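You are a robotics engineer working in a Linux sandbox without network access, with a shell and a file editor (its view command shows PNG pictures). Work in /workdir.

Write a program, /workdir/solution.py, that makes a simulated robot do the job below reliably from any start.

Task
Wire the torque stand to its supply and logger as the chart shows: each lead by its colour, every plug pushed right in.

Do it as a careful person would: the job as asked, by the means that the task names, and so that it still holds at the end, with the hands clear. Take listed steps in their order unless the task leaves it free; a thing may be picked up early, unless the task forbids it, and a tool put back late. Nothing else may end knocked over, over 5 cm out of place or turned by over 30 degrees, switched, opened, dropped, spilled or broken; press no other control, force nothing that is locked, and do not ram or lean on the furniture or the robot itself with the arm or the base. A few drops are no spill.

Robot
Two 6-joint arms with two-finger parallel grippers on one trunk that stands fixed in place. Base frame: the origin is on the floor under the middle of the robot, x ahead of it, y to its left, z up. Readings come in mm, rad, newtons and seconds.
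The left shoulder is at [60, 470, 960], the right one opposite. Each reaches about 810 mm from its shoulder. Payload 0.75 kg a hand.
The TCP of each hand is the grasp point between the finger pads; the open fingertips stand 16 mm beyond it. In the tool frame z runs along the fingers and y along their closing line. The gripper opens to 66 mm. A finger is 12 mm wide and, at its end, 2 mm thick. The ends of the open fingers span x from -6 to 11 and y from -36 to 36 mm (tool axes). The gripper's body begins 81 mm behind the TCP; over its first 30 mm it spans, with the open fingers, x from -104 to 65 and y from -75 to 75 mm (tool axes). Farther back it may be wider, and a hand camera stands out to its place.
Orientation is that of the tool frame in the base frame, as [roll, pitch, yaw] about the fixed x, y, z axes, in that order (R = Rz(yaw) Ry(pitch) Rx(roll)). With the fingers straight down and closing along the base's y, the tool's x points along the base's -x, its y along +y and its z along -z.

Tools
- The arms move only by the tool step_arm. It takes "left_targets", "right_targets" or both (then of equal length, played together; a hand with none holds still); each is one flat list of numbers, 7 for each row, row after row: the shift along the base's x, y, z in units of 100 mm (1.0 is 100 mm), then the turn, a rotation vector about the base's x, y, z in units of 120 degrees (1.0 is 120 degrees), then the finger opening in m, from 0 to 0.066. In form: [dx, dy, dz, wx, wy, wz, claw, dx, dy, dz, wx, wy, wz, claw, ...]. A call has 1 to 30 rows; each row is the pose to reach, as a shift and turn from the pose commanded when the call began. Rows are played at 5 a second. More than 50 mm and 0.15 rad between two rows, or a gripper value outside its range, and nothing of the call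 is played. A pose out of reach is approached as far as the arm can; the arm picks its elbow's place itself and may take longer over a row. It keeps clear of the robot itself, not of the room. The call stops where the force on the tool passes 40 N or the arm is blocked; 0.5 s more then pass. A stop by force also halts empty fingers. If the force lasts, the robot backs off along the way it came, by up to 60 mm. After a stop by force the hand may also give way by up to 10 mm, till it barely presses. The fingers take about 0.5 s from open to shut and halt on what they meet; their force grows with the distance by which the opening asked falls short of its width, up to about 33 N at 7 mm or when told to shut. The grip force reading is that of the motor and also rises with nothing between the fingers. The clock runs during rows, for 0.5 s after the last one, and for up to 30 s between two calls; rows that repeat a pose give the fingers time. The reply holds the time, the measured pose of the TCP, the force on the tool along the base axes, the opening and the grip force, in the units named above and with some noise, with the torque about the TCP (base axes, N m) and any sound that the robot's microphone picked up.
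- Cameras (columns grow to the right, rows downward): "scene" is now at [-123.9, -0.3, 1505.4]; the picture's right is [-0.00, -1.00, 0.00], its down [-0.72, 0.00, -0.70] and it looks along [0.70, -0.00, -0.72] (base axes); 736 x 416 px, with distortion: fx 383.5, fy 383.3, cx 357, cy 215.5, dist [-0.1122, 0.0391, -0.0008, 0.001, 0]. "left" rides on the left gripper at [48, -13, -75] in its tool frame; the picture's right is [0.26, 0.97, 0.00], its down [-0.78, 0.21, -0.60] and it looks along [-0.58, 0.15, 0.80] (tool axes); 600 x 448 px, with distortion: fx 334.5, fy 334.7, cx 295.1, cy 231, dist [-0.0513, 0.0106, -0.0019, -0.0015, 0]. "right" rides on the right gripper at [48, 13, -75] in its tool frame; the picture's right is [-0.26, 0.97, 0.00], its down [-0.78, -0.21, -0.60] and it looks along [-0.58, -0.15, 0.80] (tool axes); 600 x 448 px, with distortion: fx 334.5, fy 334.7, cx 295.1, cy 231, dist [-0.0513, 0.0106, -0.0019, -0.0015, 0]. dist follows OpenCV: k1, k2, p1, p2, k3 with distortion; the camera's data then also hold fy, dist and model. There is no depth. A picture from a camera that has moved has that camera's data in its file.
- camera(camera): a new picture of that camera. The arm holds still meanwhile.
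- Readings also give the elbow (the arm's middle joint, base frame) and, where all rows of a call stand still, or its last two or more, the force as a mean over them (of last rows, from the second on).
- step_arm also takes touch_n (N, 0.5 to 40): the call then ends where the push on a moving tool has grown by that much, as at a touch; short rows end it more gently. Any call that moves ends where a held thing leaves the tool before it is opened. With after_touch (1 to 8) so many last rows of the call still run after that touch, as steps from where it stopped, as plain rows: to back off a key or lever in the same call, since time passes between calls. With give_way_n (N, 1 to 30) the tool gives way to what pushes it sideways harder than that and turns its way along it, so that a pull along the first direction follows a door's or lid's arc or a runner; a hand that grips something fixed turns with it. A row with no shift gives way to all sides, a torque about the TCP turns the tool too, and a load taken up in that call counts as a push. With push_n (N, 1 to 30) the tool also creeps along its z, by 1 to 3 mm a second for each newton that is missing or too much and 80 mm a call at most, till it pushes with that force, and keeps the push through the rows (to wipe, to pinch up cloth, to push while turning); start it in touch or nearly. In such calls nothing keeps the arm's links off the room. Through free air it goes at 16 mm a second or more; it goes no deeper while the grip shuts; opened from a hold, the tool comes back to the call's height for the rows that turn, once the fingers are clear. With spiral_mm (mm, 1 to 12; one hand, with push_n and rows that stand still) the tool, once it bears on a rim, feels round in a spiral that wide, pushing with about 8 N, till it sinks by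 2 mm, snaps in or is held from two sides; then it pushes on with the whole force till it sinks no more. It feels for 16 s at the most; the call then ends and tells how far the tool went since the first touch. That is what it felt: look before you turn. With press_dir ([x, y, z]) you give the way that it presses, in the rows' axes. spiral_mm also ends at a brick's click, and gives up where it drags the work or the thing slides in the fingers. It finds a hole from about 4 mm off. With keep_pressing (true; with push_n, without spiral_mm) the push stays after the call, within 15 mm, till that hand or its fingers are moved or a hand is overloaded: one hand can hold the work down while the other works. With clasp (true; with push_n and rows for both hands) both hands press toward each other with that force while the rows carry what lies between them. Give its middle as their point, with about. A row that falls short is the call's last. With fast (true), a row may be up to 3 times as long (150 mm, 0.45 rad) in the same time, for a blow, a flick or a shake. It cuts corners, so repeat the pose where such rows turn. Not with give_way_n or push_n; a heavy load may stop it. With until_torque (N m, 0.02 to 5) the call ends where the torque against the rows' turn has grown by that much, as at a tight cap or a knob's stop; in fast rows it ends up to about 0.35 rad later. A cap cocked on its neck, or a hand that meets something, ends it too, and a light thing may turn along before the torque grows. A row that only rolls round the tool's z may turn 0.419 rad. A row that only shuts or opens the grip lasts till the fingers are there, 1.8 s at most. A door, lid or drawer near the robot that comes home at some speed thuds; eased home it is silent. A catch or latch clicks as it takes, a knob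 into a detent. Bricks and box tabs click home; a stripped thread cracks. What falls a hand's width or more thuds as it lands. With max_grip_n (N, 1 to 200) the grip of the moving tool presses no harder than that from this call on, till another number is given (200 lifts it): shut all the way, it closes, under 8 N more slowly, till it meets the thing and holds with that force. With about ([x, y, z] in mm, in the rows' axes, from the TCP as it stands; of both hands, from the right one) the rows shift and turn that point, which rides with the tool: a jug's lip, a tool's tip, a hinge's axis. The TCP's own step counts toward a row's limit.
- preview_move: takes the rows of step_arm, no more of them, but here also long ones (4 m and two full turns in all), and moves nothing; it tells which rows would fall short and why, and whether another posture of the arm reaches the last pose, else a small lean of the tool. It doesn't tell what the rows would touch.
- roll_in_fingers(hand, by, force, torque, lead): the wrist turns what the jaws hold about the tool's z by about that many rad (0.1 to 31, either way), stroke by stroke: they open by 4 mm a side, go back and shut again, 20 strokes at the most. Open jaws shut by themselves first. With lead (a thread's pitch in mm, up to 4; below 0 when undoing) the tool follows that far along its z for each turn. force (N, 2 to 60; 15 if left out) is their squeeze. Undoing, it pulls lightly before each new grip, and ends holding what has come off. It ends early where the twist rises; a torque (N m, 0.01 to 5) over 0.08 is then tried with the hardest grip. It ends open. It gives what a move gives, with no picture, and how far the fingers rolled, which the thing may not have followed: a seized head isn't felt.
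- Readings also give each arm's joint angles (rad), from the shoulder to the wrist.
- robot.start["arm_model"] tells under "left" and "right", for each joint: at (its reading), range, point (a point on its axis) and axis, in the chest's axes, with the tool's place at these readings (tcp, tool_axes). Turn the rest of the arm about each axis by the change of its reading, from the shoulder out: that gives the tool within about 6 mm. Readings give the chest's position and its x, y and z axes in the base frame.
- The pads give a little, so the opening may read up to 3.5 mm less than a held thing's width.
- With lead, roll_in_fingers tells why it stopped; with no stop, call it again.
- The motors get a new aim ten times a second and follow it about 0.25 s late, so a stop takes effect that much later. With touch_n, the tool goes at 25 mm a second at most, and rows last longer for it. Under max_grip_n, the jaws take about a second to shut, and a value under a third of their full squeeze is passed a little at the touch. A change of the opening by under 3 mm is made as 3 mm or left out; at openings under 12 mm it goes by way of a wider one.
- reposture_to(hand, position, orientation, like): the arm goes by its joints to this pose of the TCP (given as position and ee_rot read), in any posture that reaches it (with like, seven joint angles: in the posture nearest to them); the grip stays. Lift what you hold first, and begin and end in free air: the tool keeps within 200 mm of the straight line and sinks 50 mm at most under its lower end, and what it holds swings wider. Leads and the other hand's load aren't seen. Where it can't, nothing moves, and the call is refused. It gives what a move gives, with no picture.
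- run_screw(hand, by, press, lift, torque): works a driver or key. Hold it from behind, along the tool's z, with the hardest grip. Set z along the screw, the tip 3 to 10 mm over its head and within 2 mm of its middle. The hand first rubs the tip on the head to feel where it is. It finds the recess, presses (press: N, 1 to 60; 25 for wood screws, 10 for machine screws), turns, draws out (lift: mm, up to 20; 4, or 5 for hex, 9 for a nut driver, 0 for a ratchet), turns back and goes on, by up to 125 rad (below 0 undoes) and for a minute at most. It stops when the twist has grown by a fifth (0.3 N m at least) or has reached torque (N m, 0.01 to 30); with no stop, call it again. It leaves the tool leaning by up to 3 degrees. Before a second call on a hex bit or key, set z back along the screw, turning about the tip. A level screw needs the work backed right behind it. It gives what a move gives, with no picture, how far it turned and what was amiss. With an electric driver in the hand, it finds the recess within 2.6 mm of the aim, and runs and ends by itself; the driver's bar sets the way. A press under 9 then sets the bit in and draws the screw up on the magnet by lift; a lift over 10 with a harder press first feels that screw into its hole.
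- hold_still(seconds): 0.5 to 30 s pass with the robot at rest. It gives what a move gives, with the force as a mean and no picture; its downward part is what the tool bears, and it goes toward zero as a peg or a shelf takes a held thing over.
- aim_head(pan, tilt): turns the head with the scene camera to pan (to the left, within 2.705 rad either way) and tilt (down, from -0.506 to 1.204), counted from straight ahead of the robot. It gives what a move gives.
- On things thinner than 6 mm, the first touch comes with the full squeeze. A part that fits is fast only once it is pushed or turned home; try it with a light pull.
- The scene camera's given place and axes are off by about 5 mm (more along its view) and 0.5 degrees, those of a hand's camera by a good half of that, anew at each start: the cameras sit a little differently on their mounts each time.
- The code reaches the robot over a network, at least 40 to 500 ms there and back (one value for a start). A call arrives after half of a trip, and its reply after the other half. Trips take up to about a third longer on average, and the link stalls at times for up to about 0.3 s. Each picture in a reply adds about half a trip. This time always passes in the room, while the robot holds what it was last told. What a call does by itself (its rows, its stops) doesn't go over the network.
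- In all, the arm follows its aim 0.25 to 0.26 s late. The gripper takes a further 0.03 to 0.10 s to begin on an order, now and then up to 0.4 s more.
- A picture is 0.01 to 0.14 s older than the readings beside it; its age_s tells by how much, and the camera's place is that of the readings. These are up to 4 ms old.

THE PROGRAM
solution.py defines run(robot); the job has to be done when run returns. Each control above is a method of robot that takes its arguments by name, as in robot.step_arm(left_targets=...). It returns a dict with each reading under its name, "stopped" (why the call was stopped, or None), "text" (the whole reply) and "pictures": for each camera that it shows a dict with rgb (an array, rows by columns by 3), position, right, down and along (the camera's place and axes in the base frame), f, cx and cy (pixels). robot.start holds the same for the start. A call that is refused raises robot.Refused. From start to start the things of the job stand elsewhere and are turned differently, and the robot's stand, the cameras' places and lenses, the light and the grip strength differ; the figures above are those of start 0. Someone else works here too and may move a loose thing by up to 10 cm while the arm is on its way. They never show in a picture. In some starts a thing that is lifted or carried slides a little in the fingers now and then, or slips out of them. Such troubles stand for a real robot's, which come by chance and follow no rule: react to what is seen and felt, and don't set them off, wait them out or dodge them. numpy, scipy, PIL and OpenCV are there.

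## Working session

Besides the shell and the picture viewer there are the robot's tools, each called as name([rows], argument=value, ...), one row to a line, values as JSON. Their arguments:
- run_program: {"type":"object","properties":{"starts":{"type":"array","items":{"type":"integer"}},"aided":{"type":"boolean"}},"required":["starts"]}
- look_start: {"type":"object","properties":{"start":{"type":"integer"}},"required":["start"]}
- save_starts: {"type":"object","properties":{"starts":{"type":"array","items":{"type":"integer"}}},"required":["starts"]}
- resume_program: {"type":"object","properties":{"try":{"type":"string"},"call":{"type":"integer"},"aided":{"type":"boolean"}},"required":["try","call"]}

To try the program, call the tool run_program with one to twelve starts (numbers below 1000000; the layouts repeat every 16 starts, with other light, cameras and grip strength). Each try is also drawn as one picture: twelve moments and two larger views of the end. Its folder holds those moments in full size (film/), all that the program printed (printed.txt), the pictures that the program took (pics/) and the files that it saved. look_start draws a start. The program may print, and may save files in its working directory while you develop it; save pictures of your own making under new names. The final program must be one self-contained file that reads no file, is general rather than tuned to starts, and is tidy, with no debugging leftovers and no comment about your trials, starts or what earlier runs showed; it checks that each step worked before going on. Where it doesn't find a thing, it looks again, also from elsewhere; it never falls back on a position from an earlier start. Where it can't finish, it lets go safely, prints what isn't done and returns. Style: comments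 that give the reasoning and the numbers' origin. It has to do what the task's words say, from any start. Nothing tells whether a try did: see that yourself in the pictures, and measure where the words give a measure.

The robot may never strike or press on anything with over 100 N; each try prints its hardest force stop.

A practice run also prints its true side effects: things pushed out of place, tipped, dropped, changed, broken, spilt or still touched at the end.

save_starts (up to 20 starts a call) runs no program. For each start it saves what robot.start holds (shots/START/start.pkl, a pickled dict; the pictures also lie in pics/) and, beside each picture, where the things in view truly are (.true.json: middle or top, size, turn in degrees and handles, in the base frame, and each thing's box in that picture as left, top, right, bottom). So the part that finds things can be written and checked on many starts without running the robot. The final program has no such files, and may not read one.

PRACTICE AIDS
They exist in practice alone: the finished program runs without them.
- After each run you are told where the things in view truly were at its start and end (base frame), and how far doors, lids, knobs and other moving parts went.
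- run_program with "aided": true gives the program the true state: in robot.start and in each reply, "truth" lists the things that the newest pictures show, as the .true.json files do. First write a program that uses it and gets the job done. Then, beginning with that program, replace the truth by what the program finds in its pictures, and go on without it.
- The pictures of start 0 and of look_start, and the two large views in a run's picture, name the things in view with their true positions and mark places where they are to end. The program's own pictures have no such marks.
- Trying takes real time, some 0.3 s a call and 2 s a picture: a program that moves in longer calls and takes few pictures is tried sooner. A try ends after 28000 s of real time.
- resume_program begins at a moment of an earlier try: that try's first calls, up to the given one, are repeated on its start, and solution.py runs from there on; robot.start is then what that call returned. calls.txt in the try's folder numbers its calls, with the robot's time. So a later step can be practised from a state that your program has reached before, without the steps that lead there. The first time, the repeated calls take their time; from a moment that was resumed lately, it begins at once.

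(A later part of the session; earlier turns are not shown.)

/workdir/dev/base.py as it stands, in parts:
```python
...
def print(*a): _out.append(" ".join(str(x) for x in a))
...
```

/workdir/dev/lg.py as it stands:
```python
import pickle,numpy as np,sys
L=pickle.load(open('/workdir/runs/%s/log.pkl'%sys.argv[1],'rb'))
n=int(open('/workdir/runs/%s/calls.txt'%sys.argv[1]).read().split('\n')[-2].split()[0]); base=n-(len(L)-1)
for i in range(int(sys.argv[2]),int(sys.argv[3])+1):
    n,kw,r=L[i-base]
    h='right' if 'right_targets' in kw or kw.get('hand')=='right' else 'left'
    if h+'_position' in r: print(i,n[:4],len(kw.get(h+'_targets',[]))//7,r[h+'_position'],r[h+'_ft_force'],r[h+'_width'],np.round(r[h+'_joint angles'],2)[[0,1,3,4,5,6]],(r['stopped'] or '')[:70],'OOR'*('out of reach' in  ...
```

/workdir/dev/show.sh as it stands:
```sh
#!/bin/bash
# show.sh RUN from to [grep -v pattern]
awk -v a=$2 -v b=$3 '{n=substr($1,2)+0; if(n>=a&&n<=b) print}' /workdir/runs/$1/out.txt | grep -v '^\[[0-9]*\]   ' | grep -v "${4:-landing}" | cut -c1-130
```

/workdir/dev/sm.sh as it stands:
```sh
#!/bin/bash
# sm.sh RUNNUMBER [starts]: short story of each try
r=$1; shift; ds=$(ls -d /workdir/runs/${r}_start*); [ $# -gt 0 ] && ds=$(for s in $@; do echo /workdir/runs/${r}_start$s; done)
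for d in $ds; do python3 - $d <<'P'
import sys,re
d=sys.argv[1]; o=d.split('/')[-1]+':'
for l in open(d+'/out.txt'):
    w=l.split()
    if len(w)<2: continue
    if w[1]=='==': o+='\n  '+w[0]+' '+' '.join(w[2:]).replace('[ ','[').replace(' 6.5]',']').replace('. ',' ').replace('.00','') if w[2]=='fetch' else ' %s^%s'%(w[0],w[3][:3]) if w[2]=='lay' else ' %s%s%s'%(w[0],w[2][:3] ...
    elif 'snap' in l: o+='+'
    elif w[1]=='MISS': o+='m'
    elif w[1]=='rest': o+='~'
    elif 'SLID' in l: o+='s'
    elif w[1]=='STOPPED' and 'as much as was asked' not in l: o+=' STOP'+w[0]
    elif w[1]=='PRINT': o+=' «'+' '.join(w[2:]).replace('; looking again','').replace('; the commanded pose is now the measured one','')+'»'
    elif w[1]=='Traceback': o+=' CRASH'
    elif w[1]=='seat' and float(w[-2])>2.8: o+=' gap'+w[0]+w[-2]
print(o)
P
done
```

run_program(starts=[160,161,162,163,164,165,166,167,168,169,170,171])

```text
start 160: the program ran to its end; ended at 1155 s after 645 calls; force stops 0; side effects: none; picture: runs/044_start160/film.png
truly, at the start (base frame, mm): red lead middle [357.0, 430.0, 743.0]; red plug middle [374.0, 298.0, 746.0], turned 16.0 degrees; red plug middle [411.0, 309.0, 746.0], turned 16.0 degrees; blue lead middle [491.0, 354.0, 743.0]; blue plug middle [439.0, 232.0, 746.0], turned -26.0 degrees; blue plug middle [473.0, 216.0, 746.0], turned -26.0 degrees; black lead middle [395.0, -9.0, 742.0]; black plug middle [432.0, 109.0, 746.0], turned 32.0 degrees; black plug middle [465.0, 128.0, 746.0], turned 32.0 degrees; yellow lead middle [447.0, -124.0, 743.0]; yellow plug middle [421.0, 3.0, 746.0], turned 3.0 degrees; yellow plug middle [459.0, 5.0, 746.0], turned 3.0 degrees; white lead middle [416.0, -304.0, 743.0]; white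 plug middle [365.0, -180.0, 746.0], turned 14.0 degrees; white plug middle [402.0, -171.0, 746.0], turned 14.0 degrees
truly, at the end (base frame, mm): red lead middle [394.0, 250.0, 760.0]; red plug middle [509.0, 131.0, 782.0], turned 90.0 degrees; red plug middle [509.0, 370.0, 782.0], turned 89.0 degrees; blue lead middle [389.0, 187.0, 757.0]; blue plug middle [509.0, 77.0, 781.0], turned 89.0 degrees; blue plug middle [509.0, 310.0, 782.0], turned 90.0 degrees; black lead middle [399.0, 66.0, 755.0]; black plug middle [512.0, 250.0, 782.0], turned -90.0 degrees; black plug middle [512.0, -150.0, 782.0], turned -90.0 degrees; yellow lead middle [393.0, -120.0, 759.0]; yellow plug middle [512.0, -31.0, 782.0], turned -90.0 degrees; yellow plug middle [512.0, -210.0, 782.0], turned -90.0 degrees; white lead middle [405.0, -124.0, 764.0]; white plug middle [512.0, 23.0, 782.0], turned -89.0 degrees; white plug middle [512.0, -270.0, 782.0], turned -90.0 degrees
all five leads are wired

start 161: the program ran to its end; ended at 1062 s after 613 calls; force stops 0; side effects: none; picture: runs/044_start161/film.png
truly, at the start (base frame, mm): red lead middle [401.0, 355.0, 744.0]; red plug middle [323.0, 248.0, 747.0], turned -30.0 degrees; red plug middle [361.0, 228.0, 747.0], turned -30.0 degrees; blue lead middle [391.0, 300.0, 743.0]; blue plug middle [414.0, 163.0, 746.0], turned 18.0 degrees; blue plug middle [451.0, 178.0, 746.0], turned 13.0 degrees; black lead middle [365.0, -84.0, 742.0]; black plug middle [315.0, 67.0, 746.0], turned 27.0 degrees; black plug middle [349.0, 84.0, 746.0], turned 27.0 degrees; yellow lead middle [425.0, -278.0, 744.0]; yellow plug middle [408.0, -150.0, 746.0], turned 2.0 degrees; yellow plug middle [446.0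, -150.0, 746.0], turned -1.0 degrees; white lead middle [400.0, -384.0, 744.0]; white plug middle [320.0, -278.0, 746.0], turned 32.0 degrees; white plug middle [353.0, -258.0, 746.0], turned 28.0 degrees
truly, at the end (base frame, mm): red lead middle [344.0, 202.0, 761.0]; red plug middle [459.0, 81.0, 782.0], turned 89.0 degrees; red plug middle [459.0, 320.0, 782.0], turned 89.0 degrees; blue lead middle [338.0, 143.0, 758.0]; blue plug middle [459.0, 27.0, 782.0], turned 89.0 degrees; blue plug middle [460.0, 260.0, 782.0], turned 90.0 degrees; black lead middle [338.0, 2.0, 759.0]; black plug middle [462.0, 200.0, 782.0], turned -154.0 degrees; black plug middle [462.0, -200.0, 782.0], turned -90.0 degrees; yellow lead middle [343.0, -171.0, 760.0]; yellow plug middle [462.0, -81.0, 782.0], turned -90.0 degrees; yellow plug middle [462.0, -260.0, 782.0], turned -90.0 degrees; white lead middle [355.0, -173.0, 765.0]; white plug middle [462.0, -27.0, 782.0], turned -89.0 degrees; white plug middle [462.0, -320.0, 782.0], turned -90.0 degrees
all five leads are wired

start 162: the program ran to its end; ended at 1498 s after 704 calls; force stops 0; side effects: none; picture: runs/044_start162/film.png
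truly, at the start (base frame, mm): red lead middle [326.0, 432.0, 742.0]; red plug middle [354.0, 302.0, 746.0], turned 21.0 degrees; red plug middle [390.0, 316.0, 746.0], turned 21.0 degrees; blue lead middle [502.0, 446.0, 743.0]; blue plug middle [456.0, 318.0, 746.0], turned -17.0 degrees; blue plug middle [493.0, 307.0, 746.0], turned -17.0 degrees; black lead middle [433.0, 69.0, 742.0]; black plug middle [441.0, 220.0, 746.0], turned 16.0 degrees; black plug middle [478.0, 230.0, 746.0], turned 16.0 degrees; yellow lead middle [481.0, -124.0, 743.0]; yellow plug middle [435.0, -4.0, 746.0], turned 15.0 degrees; yellow plug middle [471.0, 6.0, 746.0], turned 15.0 degrees; white lead middle [349.0, -260.0, 743.0]; white plug middle [365.0, -127.0, 746.0], turned -15.0 degrees; white plug middle [402.0, -137.0, 746.0], turned -15.0 degrees
truly, at the end (base frame, mm): red lead middle [414.0, 300.0, 765.0]; red plug middle [509.0, 420.0, 782.0], turned 90.0 degrees; red plug middle [510.0, 181.0, 782.0], turned 90.0 degrees; blue lead middle [393.0, 233.0, 758.0]; blue plug middle [509.0, 127.0, 782.0], turned 90.0 degrees; blue plug middle [509.0, 360.0, 782.0], turned 91.0 degrees; black lead middle [394.0, 121.0, 755.0]; black plug middle [511.0, 300.0, 782.0], turned -90.0 degrees; black plug middle [512.0, -100.0, 782.0], turned -91.0 degrees; yellow lead middle [393.0, -67.0, 759.0]; yellow plug middle [512.0, 19.0, 782.0], turned -90.0 degrees; yellow plug middle [512.0, -160.0, 782.0], turned -90.0 degrees; white lead middle [405.0, -74.0, 764.0]; white plug middle [512.0, 73.0, 782.0], turned -90.0 degrees; white plug middle [512.0, -220.0, 782.0], turned -90.0 degrees
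all five leads are wired

start 163: the program ran to its end; ended at 1188 s after 641 calls; force stops 0; side effects: none; picture: runs/044_start163/film.png
truly, at the start (base frame, mm): red lead middle [294.0, 325.0, 743.0]; red plug middle [299.0, 193.0, 746.0], turned 10.0 degrees; red plug middle [336.0, 199.0, 746.0], turned 10.0 degrees; blue lead middle [399.0, 145.0, 743.0]; blue plug middle [383.0, 8.0, 746.0], turned 1.0 degrees; blue plug middle [421.0, 9.0, 746.0], turned 1.0 degrees; black lead middle [368.0, -94.0, 742.0]; black plug middle [295.0, 57.0, 746.0], turned 19.0 degrees; black plug middle [330.0, 69.0, 746.0], turned 19.0 degrees; yellow lead middle [451.0, -307.0, 743.0]; yellow plug middle [407.0, -194.0, 747.0], turned 30.0 degrees; yellow plug middle [448.0, -176.0, 746.0], turned 28.0 degrees; white lead middle [252.0, -433.0, 730.0]; white plug middle [301.0, -309.0, 747.0], turned -33.0 degrees; white plug middle [333.0, -330.0, 746.0], turned -34.0 degrees
truly, at the end (base frame, mm): red lead middle [344.0, 149.0, 760.0]; red plug middle [459.0, 31.0, 782.0], turned 90.0 degrees; red plug middle [459.0, 270.0, 781.0], turned 90.0 degrees; blue lead middle [338.0, 91.0, 758.0]; blue plug middle [459.0, -23.0, 781.0], turned 89.0 degrees; blue plug middle [459.0, 210.0, 782.0], turned 90.0 degrees; black lead middle [337.0, -51.0, 758.0]; black plug middle [462.0, 150.0, 782.0], turned -106.0 degrees; black plug middle [462.0, -250.0, 782.0], turned -91.0 degrees; yellow lead middle [345.0, -208.0, 760.0]; yellow plug middle [462.0, -131.0, 782.0], turned -90.0 degrees; yellow plug middle [462.0, -310.0, 782.0], turned -90.0 degrees; white lead middle [355.0, -224.0, 764.0]; white plug middle [462.0, -77.0, 782.0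], turned -90.0 degrees; white plug middle [462.0, -370.0, 782.0], turned -90.0 degrees
all five leads are wired

start 164: the program ran to its end; ended at 1419 s after 710 calls; force stops 0; side effects: none; picture: runs/044_start164/film.png
truly, at the start (base frame, mm): red lead middle [331.0, 461.0, 743.0]; red plug middle [319.0, 329.0, 746.0], turned 3.0 degrees; red plug middle [356.0, 331.0, 746.0], turned 3.0 degrees; blue lead middle [429.0, 393.0, 743.0]; blue plug middle [405.0, 258.0, 746.0], turned -2.0 degrees; blue plug middle [443.0, 256.0, 746.0], turned -2.0 degrees; black lead middle [362.0, 72.0, 742.0]; black plug middle [310.0, 231.0, 746.0], turned 12.0 degrees; black plug middle [348.0, 239.0, 746.0], turned 12.0 degrees; yellow lead middle [442.0, -258.0, 743.0]; yellow plug middle [388.0, -148.0, 746.0], turned 31.0 degrees; yellow plug middle [420.0, -128.0, 746.0], turned 31.0 degrees; white lead middle [340.0, -354.0, 743.0]; white plug middle [322.0, -221.0, 746.0], turned 0.0 degrees; white plug middle [360.0, -221.0, 746.0], turned 0.0 degrees
truly, at the end (base frame, mm): red lead middle [344.0, 249.0, 762.0]; red plug middle [459.0, 131.0, 782.0], turned 90.0 degrees; red plug middle [460.0, 370.0, 782.0], turned 90.0 degrees; blue lead middle [338.0, 193.0, 759.0]; blue plug middle [460.0, 77.0, 782.0], turned 90.0 degrees; blue plug middle [459.0, 310.0, 782.0], turned 90.0 degrees; black lead middle [397.0, 53.0, 758.0]; black plug middle [462.0, 250.0, 782.0], turned -89.0 degrees; black plug middle [462.0, -150.0, 782.0], turned -90.0 degrees; yellow lead middle [377.0, -102.0, 768.0]; yellow plug middle [462.0, -31.0, 782.0], turned -90.0 degrees; yellow plug middle [462.0, -210.0, 782.0], turned -91.0 degrees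; white lead middle [356.0, -117.0, 760.0]; white plug middle [462.0, 23.0, 782.0], turned -90.0 degrees; white plug middle [462.0, -270.0, 782.0], turned -90.0 degrees
all five leads are wired

start 165: the program ran to its end; ended at 1225 s after 717 calls; force stops 0; side effects: none; picture: runs/044_start165/film.png
truly, at the start (base frame, mm): red lead middle [377.0, 332.0, 743.0]; red plug middle [372.0, 200.0, 746.0], turned 6.0 degrees; red plug middle [409.0, 204.0, 746.0], turned 6.0 degrees; blue lead middle [478.0, 113.0, 743.0]; blue plug middle [429.0, -16.0, 746.0], turned -13.0 degrees; blue plug middle [466.0, -24.0, 746.0], turned -13.0 degrees; black lead middle [344.0, -197.0, 742.0]; black plug middle [336.0, -30.0, 746.0], turned -4.0 degrees; black plug middle [374.0, -33.0, 746.0], turned -4.0 degrees; yellow lead middle [472.0, -281.0, 744.0]; yellow plug middle [461.0, -154.0, 746.0], turned -3.0 degrees; yellow plug middle [499.0, -156.0, 746.0], turned -3.0 degrees; white lead middle [476.0, -389.0, 743.0]; white plug middle [454.0, -257.0, 746.0], turned 1.0 degrees; white plug middle [492.0, -256.0, 746.0], turned 1.0 degrees
truly, at the end (base frame, mm): red lead middle [394.0, 149.0, 760.0]; red plug middle [509.0, 31.0, 781.0], turned 89.0 degrees; red plug middle [509.0, 270.0, 782.0], turned 90.0 degrees; blue lead middle [388.0, 93.0, 759.0]; blue plug middle [509.0, -23.0, 782.0], turned 89.0 degrees; blue plug middle [509.0, 210.0, 782.0], turned 90.0 degrees; black lead middle [388.0, -50.0, 756.0]; black plug middle [512.0, 150.0, 782.0], turned -90.0 degrees; black plug middle [512.0, -250.0, 782.0], turned -90.0 degrees; yellow lead middle [393.0, -220.0, 758.0]; yellow plug middle [512.0, -131.0, 782.0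], turned -90.0 degrees; yellow plug middle [512.0, -310.0, 782.0], turned -90.0 degrees; white lead middle [405.0, -224.0, 763.0]; white plug middle [512.0, -77.0, 782.0], turned -90.0 degrees; white plug middle [512.0, -370.0, 782.0], turned -90.0 degrees
all five leads are wired

start 166: the program ran to its end; ended at 1133 s after 616 calls; force stops 0; side effects: none; picture: runs/044_start166/film.png
truly, at the start (base frame, mm): red lead middle [454.0, 379.0, 744.0]; red plug middle [379.0, 269.0, 746.0], turned -26.0 degrees; red plug middle [414.0, 252.0, 747.0], turned -26.0 degrees; blue lead middle [443.0, 276.0, 744.0]; blue plug middle [438.0, 138.0, 746.0], turned 35.0 degrees; blue plug middle [469.0, 159.0, 746.0], turned 35.0 degrees; black lead middle [388.0, -20.0, 742.0]; black plug middle [344.0, 141.0, 746.0], turned 8.0 degrees; black plug middle [382.0, 147.0, 746.0], turned 8.0 degrees; yellow lead middle [447.0, -233.0, 743.0]; yellow plug middle [433.0, -103.0, 746.0], turned -6.0 degrees; yellow plug middle [471.0, -107.0, 746.0], turned -6.0 degrees; white lead middle [411.0, -367.0, 743.0]; white plug middle [373.0, -238.0, 746.0], turned 8.0 degrees; white plug middle [411.0, -232.0, 746.0], turned 8.0 degrees
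truly, at the end (base frame, mm): red lead middle [394.0, 199.0, 760.0]; red plug middle [509.0, 81.0, 782.0], turned 90.0 degrees; red plug middle [509.0, 320.0, 781.0], turned 89.0 degrees; blue lead middle [396.0, 173.0, 761.0]; blue plug middle [509.0, 27.0, 781.0], turned 89.0 degrees; blue plug middle [510.0, 260.0, 782.0], turned 90.0 degrees; black lead middle [387.0, 2.0, 756.0]; black plug middle [512.0, 200.0, 782.0], turned -90.0 degrees; black plug middle [512.0, -200.0, 782.0], turned -90.0 degrees; yellow lead middle [393.0, -174.0, 760.0]; yellow plug middle [512.0, -81.0, 782.0], turned -90.0 degrees; yellow plug middle [512.0, -260.0, 782.0], turned -90.0 degrees; white lead middle [405.0, -173.0, 764.0]; white plug middle [512.0, -27.0, 782.0], turned -90.0 degrees; white plug middle [512.0, -320.0, 782.0], turned -90.0 degrees
all five leads are wired

start 167: the program ran to its end; ended at 1025 s after 614 calls; force stops 0; side effects: none; picture: runs/044_start167/film.png
truly, at the start (base frame, mm): red lead middle [255.0, 450.0, 743.0]; red plug middle [272.0, 319.0, 746.0], turned 16.0 degrees; red plug middle [309.0, 329.0, 746.0], turned 16.0 degrees; blue lead middle [384.0, 332.0, 743.0]; blue plug middle [342.0, 202.0, 746.0], turned -10.0 degrees; blue plug middle [379.0, 195.0, 746.0], turned -10.0 degrees; black lead middle [286.0, 12.0, 742.0]; black plug middle [264.0, 173.0, 746.0], turned 11.0 degrees; black plug middle [302.0, 181.0, 746.0], turned 11.0 degrees; yellow lead middle [394.0, -141.0, 743.0]; yellow plug middle [342.0, -33.0, 746.0], turned 35.0 degrees; yellow plug middle [373.0, -11.0, 746.0], turned 35.0 degrees; white lead middle [316.0, -330.0, 743.0]; white plug middle [276.0, -202.0, 746.0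], turned 9.0 degrees; white plug middle [314.0, -196.0, 746.0], turned 9.0 degrees
truly, at the end (base frame, mm): red lead middle [294.0, 251.0, 761.0]; red plug middle [410.0, 131.0, 782.0], turned 90.0 degrees; red plug middle [409.0, 370.0, 782.0], turned 90.0 degrees; blue lead middle [288.0, 193.0, 758.0]; blue plug middle [409.0, 77.0, 782.0], turned 90.0 degrees; blue plug middle [409.0, 310.0, 782.0], turned 91.0 degrees; black lead middle [287.0, 54.0, 757.0]; black plug middle [412.0, 250.0, 782.0], turned -90.0 degrees; black plug middle [412.0, -150.0, 782.0], turned -90.0 degrees; yellow lead middle [295.0, -108.0, 760.0]; yellow plug middle [412.0, -31.0, 782.0], turned -90.0 degrees; yellow plug middle [412.0, -210.0, 782.0], turned -90.0 degrees; white lead middle [305.0, -124.0, 763.0]; white plug middle [412.0, 23.0, 782.0], turned -90.0 degrees; white plug middle [412.0, -270.0, 782.0], turned -89.0 degrees
all five leads are wired

start 168: the program ran to its end; ended at 1021 s after 602 calls; force stops 0; side effects: none; picture: runs/044_start168/film.png
truly, at the start (base frame, mm): red lead middle [340.0, 351.0, 743.0]; red plug middle [337.0, 218.0, 746.0], turned 7.0 degrees; red plug middle [375.0, 223.0, 746.0], turned 7.0 degrees; blue lead middle [450.0, 316.0, 743.0]; blue plug middle [430.0, 180.0, 746.0], turned 0.0 degrees; blue plug middle [468.0, 180.0, 746.0], turned 0.0 degrees; black lead middle [411.0, -132.0, 742.0]; black plug middle [440.0, 0.0, 746.0], turned 22.0 degrees; black plug middle [476.0, 15.0, 746.0], turned 22.0 degrees; yellow lead middle [419.0, -251.0, 743.0]; yellow plug middle [440.0, -122.0, 747.0], turned -30.0 degrees; yellow plug middle [473.0, -140.0, 746.0], turned -30.0 degrees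; white lead middle [363.0, -407.0, 743.0]; white plug middle [344.0, -274.0, 746.0], turned 0.0 degrees; white plug middle [382.0, -274.0, 746.0], turned 0.0 degrees
truly, at the end (base frame, mm): red lead middle [394.0, 200.0, 761.0]; red plug middle [509.0, 81.0, 782.0], turned 90.0 degrees; red plug middle [509.0, 320.0, 782.0], turned 90.0 degrees; blue lead middle [388.0, 142.0, 758.0]; blue plug middle [509.0, 27.0, 782.0], turned 89.0 degrees; blue plug middle [509.0, 260.0, 782.0], turned 90.0 degrees; black lead middle [393.0, 8.0, 756.0]; black plug middle [512.0, 200.0, 782.0], turned -89.0 degrees; black plug middle [512.0, -200.0, 782.0], turned -90.0 degrees; yellow lead middle [394.0, -180.0, 759.0]; yellow plug middle [512.0, -81.0, 782.0], turned -90.0 degrees; yellow plug middle [512.0, -260.0, 782.0], turned -90.0 degrees; white lead middle [405.0, -173.0, 764.0]; white plug middle [512.0, -27.0, 782.0], turned -89.0 degrees; white plug middle [512.0, -320.0, 781.0], turned -90.0 degrees
all five leads are wired

start 169: the program ran to its end; ended at 1241 s after 654 calls; force stops 0; side effects: none; picture: runs/044_start169/film.png
truly, at the start (base frame, mm): red lead middle [345.0, 442.0, 743.0]; red plug middle [301.0, 318.0, 746.0], turned -11.0 degrees; red plug middle [338.0, 310.0, 746.0], turned -11.0 degrees; blue lead middle [442.0, 356.0, 743.0]; blue plug middle [416.0, 222.0, 746.0], turned -3.0 degrees; blue plug middle [453.0, 219.0, 746.0], turned -3.0 degrees; black lead middle [331.0, -16.0, 742.0]; black plug middle [350.0, 149.0, 746.0], turned -10.0 degrees; black plug middle [388.0, 143.0, 746.0], turned -10.0 degrees; yellow lead middle [442.0, -222.0, 743.0]; yellow plug middle [394.0, -104.0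, 746.0], turned 18.0 degrees; yellow plug middle [430.0, -92.0, 746.0], turned 18.0 degrees; white lead middle [339.0, -293.0, 743.0]; white plug middle [298.0, -165.0, 746.0], turned 10.0 degrees; white plug middle [335.0, -158.0, 746.0], turned 10.0 degrees
truly, at the end (base frame, mm): red lead middle [344.0, 302.0, 761.0]; red plug middle [459.0, 181.0, 782.0], turned 89.0 degrees; red plug middle [459.0, 420.0, 781.0], turned 90.0 degrees; blue lead middle [337.0, 242.0, 759.0]; blue plug middle [459.0, 127.0, 782.0], turned 89.0 degrees; blue plug middle [458.0, 359.0, 782.0], turned 92.0 degrees; black lead middle [337.0, 102.0, 757.0]; black plug middle [462.0, 300.0, 782.0], turned -89.0 degrees; black plug middle [462.0, -100.0, 782.0], turned -90.0 degrees; yellow lead middle [343.0, -65.0, 760.0]; yellow plug middle [462.0, 19.0, 782.0], turned -90.0 degrees; yellow plug middle [462.0, -160.0, 782.0], turned -90.0 degrees; white lead middle [355.0, -73.0, 764.0]; white plug middle [462.0, 73.0, 782.0], turned -89.0 degrees; white plug middle [462.0, -220.0, 782.0], turned -90.0 degrees
all five leads are wired

start 170: the program ran to its end; ended at 1188 s after 744 calls; force stops 3, the hardest at 40 N; side effects: none; picture: runs/044_start170/film.png
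truly, at the start (base frame, mm): red lead middle [371.0, 368.0, 743.0]; red plug middle [313.0, 248.0, 746.0], turned -17.0 degrees; red plug middle [350.0, 237.0, 746.0], turned -17.0 degrees; blue lead middle [432.0, 192.0, 743.0]; blue plug middle [407.0, 57.0, 746.0], turned -2.0 degrees; blue plug middle [445.0, 55.0, 746.0], turned -2.0 degrees; black lead middle [247.0, -91.0, 717.0]; black plug middle [327.0, 47.0, 747.0], turned -35.0 degrees; black plug middle [356.0, 24.0, 746.0], turned -40.0 degrees; yellow lead middle [340.0, -174.0, 743.0]; yellow plug middle [381.0, -51.0, 746.0], turned -27.0 degrees; yellow plug middle [415.0, -68.0, 746.0], turned -27.0 degrees; white lead middle [337.0, -412.0, 743.0]; white plug middle [315.0, -280.0, 746.0], turned 1.0 degrees; white plug middle [353.0, -279.0, 746.0], turned 1.0 degrees
truly, at the end (base frame, mm): red lead middle [344.0, 200.0, 761.0]; red plug middle [459.0, 81.0, 781.0], turned 89.0 degrees; red plug middle [460.0, 320.0, 782.0], turned 90.0 degrees; blue lead middle [337.0, 144.0, 759.0]; blue plug middle [459.0, 27.0, 781.0], turned 89.0 degrees; blue plug middle [459.0, 260.0, 782.0], turned 90.0 degrees; black lead middle [337.0, 1.0, 757.0]; black plug middle [462.0, 200.0, 782.0], turned -90.0 degrees; black plug middle [462.0, -200.0, 782.0], turned -90.0 degrees; yellow lead middle [343.0, -171.0, 760.0]; yellow plug middle [462.0, -81.0, 782.0], turned -90.0 degrees; yellow plug middle [462.0, -260.0, 782.0], turned -90.0 degrees; white lead middle [355.0, -174.0, 764.0]; white plug middle [462.0, -27.0, 782.0], turned -90.0 degrees; white plug middle [462.0, -320.0, 782.0], turned -90.0 degrees
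all five leads are wired

start 171: the program ran to its end; ended at 1542 s after 758 calls; force stops 0; side effects: none; picture: runs/044_start171/film.png
truly, at the start (base frame, mm): red lead middle [299.0, 395.0, 743.0]; red plug middle [263.0, 268.0, 746.0], turned -7.0 degrees; red plug middle [301.0, 263.0, 746.0], turned -7.0 degrees; blue lead middle [395.0, 203.0, 743.0]; blue plug middle [347.0, 85.0, 746.0], turned -33.0 degrees; blue plug middle [379.0, 65.0, 746.0], turned -33.0 degrees; black lead middle [318.0, -9.0, 742.0]; black plug middle [283.0, 154.0, 746.0], turned 6.0 degrees; black plug middle [321.0, 158.0, 746.0], turned 6.0 degrees; yellow lead middle [367.0, -311.0, 743.0]; yellow plug middle [330.0, -187.0, 746.0], turned 8.0 degrees; yellow plug middle [368.0, -181.0, 746.0], turned 8.0 degrees; white lead middle [302.0, -402.0, 743.0]; white plug middle [268.0, -272.0, 746.0], turned 6.0 degrees; white plug middle [306.0, -268.0, 746.0], turned 6.0 degrees
truly, at the end (base frame, mm): red lead middle [294.0, 199.0, 761.0]; red plug middle [410.0, 81.0, 782.0], turned 90.0 degrees; red plug middle [409.0, 320.0, 783.0], turned 90.0 degrees; blue lead middle [289.0, 133.0, 759.0]; blue plug middle [410.0, 27.0, 782.0], turned 90.0 degrees; blue plug middle [409.0, 260.0, 782.0], turned 90.0 degrees; black lead middle [287.0, -1.0, 757.0]; black plug middle [412.0, 200.0, 782.0], turned -90.0 degrees; black plug middle [412.0, -200.0, 782.0], turned -91.0 degrees; yellow lead middle [293.0, -171.0, 759.0]; yellow plug middle [412.0, -81.0, 782.0], turned -90.0 degrees; yellow plug middle [412.0, -260.0, 782.0], turned -90.0 degrees; white lead middle [305.0, -174.0, 764.0]; white plug middle [412.0, -27.0, 782.0],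 turned -90.0 degrees; white plug middle [412.0, -320.0, 782.0], turned -90.0 degrees
all five leads are wired
```

```bash
cd /workdir; dev/sm.sh 044; grep "seat SUPPLY OUT 2" runs/044_start169/out.txt
```

```text
044_start160: [62]^red [77]^whi [92]^blu [107]^yel [123]blaLmm+ [180]blaL~ [200]blaR+ [239]bluLm+ [291]bluL+ [331]yelRm+ [383]yelR+ [423]^red [439]redL+ [482]redL+ [525]^whi [540]whiR+ [582]whiR+ «all five leads are wired»
044_start161: [68]^red [83]^whi [98]^blu [113]^yel [128]blaR+ [172]blaL+ [213]bluLm+ [265]bluL+ [304]yelR+ [343]yelR+ [383]^red [398]redL+ [438]redL+ [481]^whi «something is in the way beside the white cord» [492]^whi [507]whiR+ [550]whiR+ «all five leads are wired»
044_start162: [65]^red [80]^whi [95]^blu «something is in the way beside the blue cord» [106]^blu «something is in the way beside the blue cord» [117]^blu «something is in the way beside the blue cord» [128]^blu «something is in the way beside the blue cord» [139]^blu [153]^yel [168]blaL+ [214]blaL~ [234]blaR+ [275]bluL+ [317]^red
  [332] fetch blue left [-23 148 2.] 10.20 [-108 147.81 2 ] [348]bluL+ [389]yelR+ [428]yelR+ [469]^red [484]redL+ [526]redL+ [567]^whi [582]whiR~ [602]whiL+ [642]whiR+ «all five leads are wired»
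044_start163: [68]^red [83]^whi [97]^whi [112]^blu [127]^yel [142]blaR+ [182]blaL+ [223]bluL+ [268]bluL+ [310]yelR+ [351]yelR+ [389]^red «the fingers missed the red cord or caught more than it» [406]^red [421]redL «the fingers missed the red plug or caught a cord with it» [438]redL+ [479]redL+ [521]^whi [536]whiR+ [578]whiR+ «all five leads are wired»
044_start164: [67]^red [82]^whi [97]^blu [112]^yel [127]blaL+ [167]blaL~ [188]blaL~ [212]blaR+ [250]bluL+ [291]bluL+ [331]yelR «the fingers missed the yellow plug or caught a cord with it» [348]yelR «the fingers missed the yellow plug or caught a cord with it» [365]yelR «the fingers missed the yellow plug or caught a cord with it» [382]yelR «the fingers missed the yellow plug or caught a cord with it» [399]yelR+ [444]yelR+ [483]^red «something is in the way beside the red cord» [494]^red [509]redL+ [551]redL+ [592]^whi [607]whiR+ [649]whiR+ «all five leads are wired»
044_start165: [63]^red [78]^whi [93]^blu [108]^yel [123]blaL+ [169]blaRmmmmmmmmmm «the black plug doesn't go into LOGGER CH 1; laying it down again»~ [284]blaR+ [325]bluL+ [367]bluL+ [409]yelR+ [451]yelR+ [494]^red [509]redL+ [554]redL+ [596]^whi [612]whiR+ [653]whiR+ «all five leads are wired»
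044_start166: [63]^red [78]^whi [93]^blu [108]^yel [123]blaL+ [166]blaL~ [186]blaR+ [228]bluL+ [268]bluL+ [311]yelR+ [355]yelR+ [394]^red [410]redL+ [453]redL+ [495]^whi [510]whiR+ [553]whiR+ «all five leads are wired»
044_start167: [66]^red [81]^whi [96]^blu [111]^yel [126]blaL+ [168]blaL~ [188]blaR+ [229]bluL+ [271]bluL+ [311]yelR+ [351]yelR+ [391]^red [406]redLs+ [449]redL+ [492]^whi [507]whiR+ [548]whiR+ «all five leads are wired»
044_start168: [63]^red [78]^whi [93]^blu [108]^yel [123]blaR+ [166]blaL+ [209]bluL+ [251]bluL+ [292]yelR+ [333]yelR+ [380]^red [395]redL+ [436]redL+ [478]^whi [493]whiR+ [537]whiR+ «all five leads are wired»
044_start169: [64]^red [79]^whi [94]^blu [109]^yel [124]blaL+ [167]blaL~ [187]blaRs gap[237]5.99+ [251]bluL+ [292]bluL+ [335]yelR+ [379]yelR+ [420]^red [435]redLs~ [455]redL+ [497]redL+ [536]^whi [551]whiR+ [591]whiR+ «all five leads are wired»
044_start170: [64]^red [79]^whi [94]^blu [109]^yel [124]blaL+ [164]blaR «something is in the way beside the black plug» [177]blaR+ [219]bluL+ [263]bluLsmmmm STOP[327]mmm STOP[368]m STOP[382]mm «the blue plug doesn't go into SUPPLY OUT 2; laying it down again»~ [403]bluL+ [446]yelR+ [487]yelR+ [529]^red [544]redL+ [586]redL+ [626]^whi [641]whiR+ [683]whiR+ «all five leads are wired»
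044_start171: [64]^red [79]^whi [94]^blu [109]^yel [124]blaL STOP[136] «the left arm was stopped: stopped in row 4 (left hand): the held thing left the tool» «the black plug is not in SUPPLY MON» [147]blaRsmmmmmsmmmmm «the black plug doesn't go into LOGGER CH 1; laying it down again»~ [268]blaR+ [308]blaL+ [348]bluL+ [390]bluL+ [432]yelR gap[474]3.59+ [490]yelR+ [530]^red [545]redL+ [588]redL+ [632]^whi [647]whiRm+ [696]whiR+ «all five leads are wired»
[331] seat SUPPLY OUT 2 1.61 0.95
[634] seat SUPPLY OUT 2 2.21 0.96
```

```bash
cd /workdir; dev/show.sh 044_start169 300 332 "step|marks" | cut -c1-150; echo; dev/show.sh 044_start162 95 146 | cut -c1-250; python3 dev/lg.py 044_start162 96 101;  python3 dev/lg.py 044_start161 482 486; python3 dev/lg.py 044_start164 484 488; echo; dev/show.sh 044_start164 331 410 "landing"| cut -c1-150
```

```text
[300] shut 12.20
[302] slid? 0.74 0.91
[302] load [ 2.01  0.2  -0.29] [ 5.29 -0.22  0.17] 0.91  12.20
[304] load [-0.23  0.18 -0.27] [-0.6   0.12  0.16] 0.94  12.00
[306] load [-0.02  0.17 -0.02] [-0.44  0.09 -0.01] 0.92  12.00
[306] marks [-0.18 -0.22] [-0.14 -0.12] [-0.08 -0.05] [-0.14 -0.06]
[307] step -13 [-13.06  -5.81   0.08] [-4.    1.49  1.28]
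[308] step -8.50 [-9.27 -6.14 -0.46] [-4.14  1.76  0.87]
[309] step -4 [-4.98 -5.55 -0.67] [-4.07  1.73  0.32]
[310] step 1.20 [ 0.72 -6.19  0.19] [-4.93  1.27  1.43]
[311] press 7 [ 0.81 -6.13  0.16] [-9.13 -0.59  0.17] 12.00
[311] RANGE 0.61
[314] step -13 [-13.15   0.18   0.4 ] [-2.79  0.59  1.37]
[315] step -8.50 [-8.82  0.39  0.23] [-3.71  1.36  1.02]
[316] step -4 [-3.71  0.26  0.03] [-4.04  1.48  0.84]
[317] step 1.20 [ 0.38 -0.42 -0.2 ] [-5.13  1.36  1.21]
[318] press 7 [ 1.28  0.61 -0.22] [-5.94 -0.52  0.63] 12.00
[319] press 7 [ 1.58  0.71 -0.02] [-7.99  0.65  0.07] 12.00
[320] press 11 [ 1.97  0.59 -0.33] [-13.27   0.84   0.13] 12.00
[321] press 14 [ 2.49  0.52 -0.49] [-14.31  -1.31  -0.68] 12.00
[322] press 17 [3.67 0.16 0.06] [-14.05  -0.51  -2.64] 12.00
[323] press 20 [4.37 0.06 0.16] [-17.52  -0.48  -1.74] 12.00
[324] press 23 [5.   0.16 0.01] [-20.67  -0.83  -1.44] 12.00
[325] press 26 [ 6.97  0.08 -0.4 ] [-25.19   0.68  -2.35] 12.00 [ 0.31  4.28 -0.56]
[326] press 29 [ 7.33  0.26 -0.67] [-30.04  -0.5    1.39] 12.00 [ 0.33  4.45 -0.44]
[327] TEXT heard: snap
[327] press 29 [15.81  0.49  2.58] [-19.81  -2.95   4.64] 12.00 [ 0.49 -0.44  3.51]
[331] marks [0.11 0.06] [0.23 0.05] [0.21 0.13]
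[331] seat SUPPLY OUT 2 1.61 0.95

[95] == lay blue left [-13. 458.   2.] 251.23 38.53 82.99 5
[99] STOPPED stopped in row 9 (left hand): the force on the tool changed by as much as was asked; the commanded pose now lies on t
[99] PRINT something is in the way beside the blue cord; looking again
[106] == lay blue left [-27. 436.   2.] 215.75 63.72 80.70 5
[110] STOPPED stopped in row 10 (left hand): the force on the tool changed by as much as was asked; the commanded pose now lies on
[110] PRINT something is in the way beside the blue cord; looking again
[117] == lay blue left [  3. 468.   2.] 259.25 19.87 79.38 5
[121] PRINT something is in the way beside the blue cord; looking again
[128] == lay blue left [ 19. 430.   2.] 235.30 72.05 79.24 5
[132] PRINT something is in the way beside the blue cord; looking again
[139] == lay blue left [-35. 412.   2.] 190.74 74.55 77.89 3
[145] cord 2.90 [1.59 0.11 0.79] [0.71 0.06 6.15] moved [ -1.13 -10.27   0.75] [-8.33  2.13  2.18] z [-0.03 -0.15 -0.99]
96 step 14 [509.5, 555.6, 821.0] [-5.2, -0.3, 1.0] 27.2 [-0.17  0.55  1.6  -0.04  1.    0.5 ]  
98 step 4 [511.9, 548.6, 783.8] [2.7, 0.6, 1.4] 15.2 [-0.16  0.63  1.61 -0.04  0.92  0.43]  
99 step 11 [511.9, 549.0, 769.4] [-1.8, -0.4, 2.7] 15.1 [-0.16  0.66  1.61 -0.04  0.89  0.43] stopped in row 9 (left hand): the force on the tool changed by as much 
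100 step 3 [511.9, 549.1, 769.4] [1.7, -0.2, 3.1] 15.2 [-0.16  0.66  1.61 -0.04  0.89  0.43]  
101 step 5 [512.3, 550.4, 770.1] [1.3, 0.7, 5.7] 27.0 [-0.16  0.66  1.61 -0.04  0.89  0.43]  
482 step 17 [615.9, -603.6, 820.2] [-8.4, 3.0, 0.5] 27.0 [-0.24  0.93  0.88  0.02  1.31 -0.94]  
484 step 4 [621.2, -613.9, 786.4] [-8.4, 2.6, 1.4] 14.8 [-0.26  1.02  0.82  0.02  1.29 -0.88]  
485 step 11 [624.9, -615.2, 764.9] [0.5, -0.7, 1.5] 14.8 [-0.26  1.06  0.81  0.02  1.24 -0.88]  
486 step 3 [624.8, -615.2, 764.6] [4.3, -0.4, -0.5] 14.8 [-0.26  1.06  0.81  0.02  1.24 -0.88]  
484 step 17 [602.1, 668.6, 818.9] [-9.0, -4.1, 0.9] 26.7 [-0.37  0.88  0.98  0.06  1.18 -0.99]  
486 step 6 [606.4, 661.9, 785.2] [-8.5, -3.7, 1.8] 14.7 [-0.36  0.97  0.93  0.09  1.17 -1.23]  
487 step 12 [616.3, 662.0, 760.0] [3.8, 1.4, 1.4] 14.7 [-0.36  1.03  0.89  0.09  1.13 -1.24]  
488 step 3 [615.7, 661.7, 759.8] [-1.3, -0.4, 0.0] 14.7 [-0.36  1.03  0.89  0.09  1.13 -1.24]  

[331] == yellow right STAND SPEED [-113.  -364.     6.5] 90.00
[333] hover [-2.9  -3.15  0.  ] 1.34 (0.38, 0.0, 0.0, False)
[335] near [ 0.31  0.46 -0.31] 0.46 z 6.44 offset 30
[339] down [2.01 1.35 4.37] [1.25 2.06 6.37]
[340] shut 17.70
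[340] PRINT the fingers missed the yellow plug or caught a cord with it; looking again
[348] == yellow right STAND SPEED [-109.54 -366.9     6.5 ] 91.34
[350] hover [-5.61  0.08  0.  ] -3.80 (0.38, 0.0, 0.0, False)
[352] near [0.12 0.26 0.01] 0.78 z 6.72 offset 18
[356] down [2.2  1.74 2.56] [-1.61  0.65  5.6 ]
[357] shut 17.40
[357] PRINT the fingers missed the yellow plug or caught a cord with it; looking again
[365] == yellow right STAND SPEED [-113.  -376.     6.5] 78.00
[367] hover [ 0.47 -0.18  0.  ] 6.62 (0.38, 0.0, 0.0, False)
[369] near [0.12 0.06 0.03] 0.73 z 6.51 offset 18
[373] down [1.43 0.75 2.56] [1.18 0.98 8.99]
[374] shut 17.10
[374] PRINT the fingers missed the yellow plug or caught a cord with it; looking again
[382] == yellow right STAND SPEED [-111.18 -375.81    6.5 ] 84.62
[384] hover [-3.07  1.12  0.  ] -2.36 (0.38, 0.0, 0.0, False)
[386] near [-0.3   0.35  0.11] 0.77 z 6.75 offset 18
[390] down [1.67 1.15 2.75] [1.75 0.07 5.64]
[391] shut 16.80
[391] PRINT the fingers missed the yellow plug or caught a cord with it; looking again
[399] == yellow right LOGGER CH 2 [-103.  -402.     6.5] -72.00
[401] hover [-27.56   3.69   0.  ] 168.77 (0.38, 0.0, 0.0, False)
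[404] hover [-0.16  0.28  0.  ] 0.19 (0.38, 0.0, 0.0, False)
[406] near [ 0.24 -0.52 -0.07] 0.89 z 6.69 offset -24
[410] down [ 0.4  -0.63  0.04] [1.26 0.33 1.85]
```

```bash
cd /workdir; python3 dev/v.py 044_start162 0.75 4 60,60,480,388 95 97 108 119 130 044_start164 331 333 335 350 485 044_start169 331 634
```

```text
(no output)
```

View /workdir/tmp/a.png

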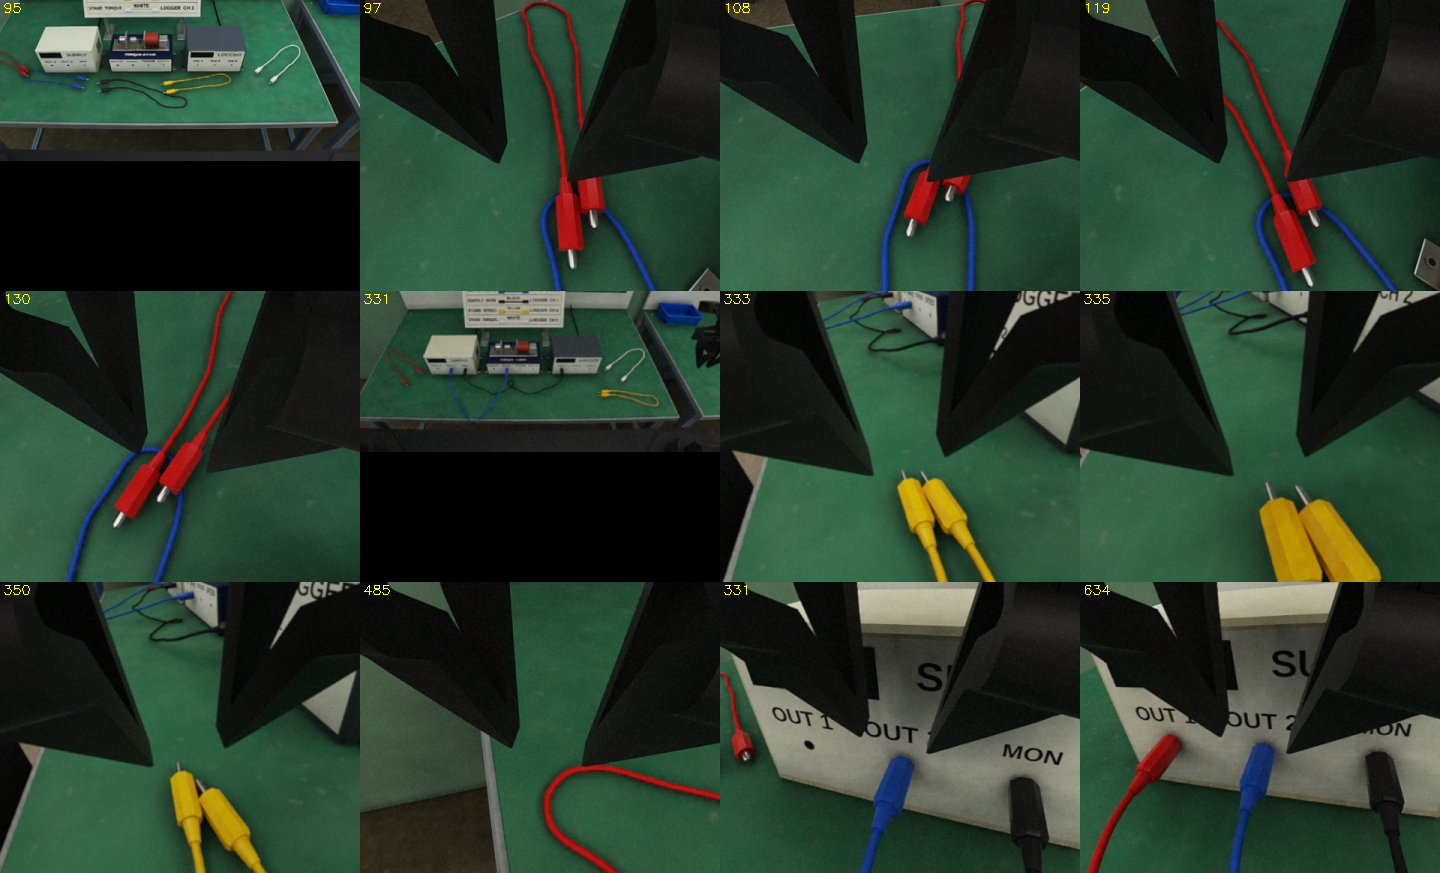

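```bash
cd /workdir; python3 - <<'E'
import glob,collections,numpy as np,re
G=collections.defaultdict(list); sl=[]; beh=[]
for f in sorted(glob.glob('runs/03[78]*/out.txt')+glob.glob('runs/044*/out.txt')):
    L=open(f).read().split('\n'); lastp=[]
    for i,l in enumerate(L):
        w=l.split()
        if len(w)>3 and w[1]=='seat':
            G[' '.join(w[2:-2])].append(float(w[-2]))
        if 'heard: snap' in l:
            nxt=[x for x in L[i+1:i+8]]
            n=0
            for x in nxt:
                if ' press ' in x: n+=1
                if ' seat ' in x: break
            if n<2: sl.append((f[9:17],L[i+1][:60],x[-28:]))
        if len(w)>1 and w[1]=='behind': beh.append((f[9:17],[x[-10:] for x in L[i-2:i+22] if ' seat ' in x]))
for k,v in G.items(): print(k,len(v),np.percentile(v,[5,50,90,97,100]).round(2),np.mean(np.array(v)>1.5).round(2))
for s in sl: print(s)
for s in beh: print(s)
E
```

```text
SUPPLY MON 65 [0.43 0.69 1.03 1.38 7.48] 0.02
LOGGER CH 1 64 [0.46 0.68 0.91 1.08 5.99] 0.02
STAND BRAKE 63 [0.48 0.82 1.1  1.3  1.41] 0.0
SUPPLY OUT 2 63 [0.52 0.74 0.95 1.58 2.21] 0.05
STAND SPEED 65 [0.58 0.8  1.09 1.13 3.59] 0.02
LOGGER CH 2 63 [0.67 0.85 1.09 1.17 1.38] 0.0
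STAND MOTOR 63 [0.59 0.91 1.35 1.44 1.49] 0.0
SUPPLY OUT 1 63 [0.41 0.84 1.18 1.37 1.48] 0.0
STAND TORQUE 63 [0.19 0.63 1.13 1.38 1.51] 0.02
LOGGER CH 3 62 [0.37 0.73 1.03 1.22 1.34] 0.0
('start97/', '[199] press 29 [16.38  1.18 -0.73] [-25.35  -4.39   3.95] 12', '3] seat SUPPLY MON 0.86 0.85')
('start104', '[550] press 29 [16.42  1.06 -0.95] [-20.04   5.03   7.73] 12', ' seat STAND TORQUE 0.73 0.31')
('start107', '[345] press 29 [19.99  0.96 -1.46] [-22.24  10.26   6.86] 12', '] seat STAND SPEED 0.86 0.99')
('start109', '[584] press 32 [19.62  1.11 -0.84] [-23.81   4.45   8.36] 12', '] seat LOGGER CH 3 0.47 0.33')
('start157', '[161] press 29 [19.37  1.67 -1.44] [-22.05  -6.84   6.08] 12', '5] seat SUPPLY MON 1.04 0.81')
('start157', '[595] press 29 [19.43  0.9  -2.3 ] [-20.15   4.25   7.32] 12', '] seat LOGGER CH 3 0.94 0.51')
('start161', '[542] press 29 [19.34  0.45 -2.29] [-21.98   7.98   7.6 ] 12', ' seat STAND TORQUE 0.21 0.30')
('start167', '[584] press 26 [16.19  1.26 -1.23] [-22.85   5.52   9.63] 12', '] seat LOGGER CH 3 1.26 0.31')
('start169', '[159] press 29 [17.54  1.35 -0.68] [-24.75  -2.79   2.86] 12', '3] seat SUPPLY MON 0.70 0.85')
('start169', '[327] press 29 [15.81  0.49  2.58] [-19.81  -2.95   4.64] 12', ' seat SUPPLY OUT 2 1.61 0.95')
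('start169', '[371] press 29 [17.13  1.63 -3.19] [-23.16  -0.2   10.13] 12', '] seat STAND SPEED 1.09 0.95')
('start104', [' 7.48 0.87', ' 1.01 0.94'])
('start105', [])
('start169', [' 5.99 0.85', ' 0.90 0.83'])
('start171', [' 3.59 0.98', ' 0.69 0.93'])
```

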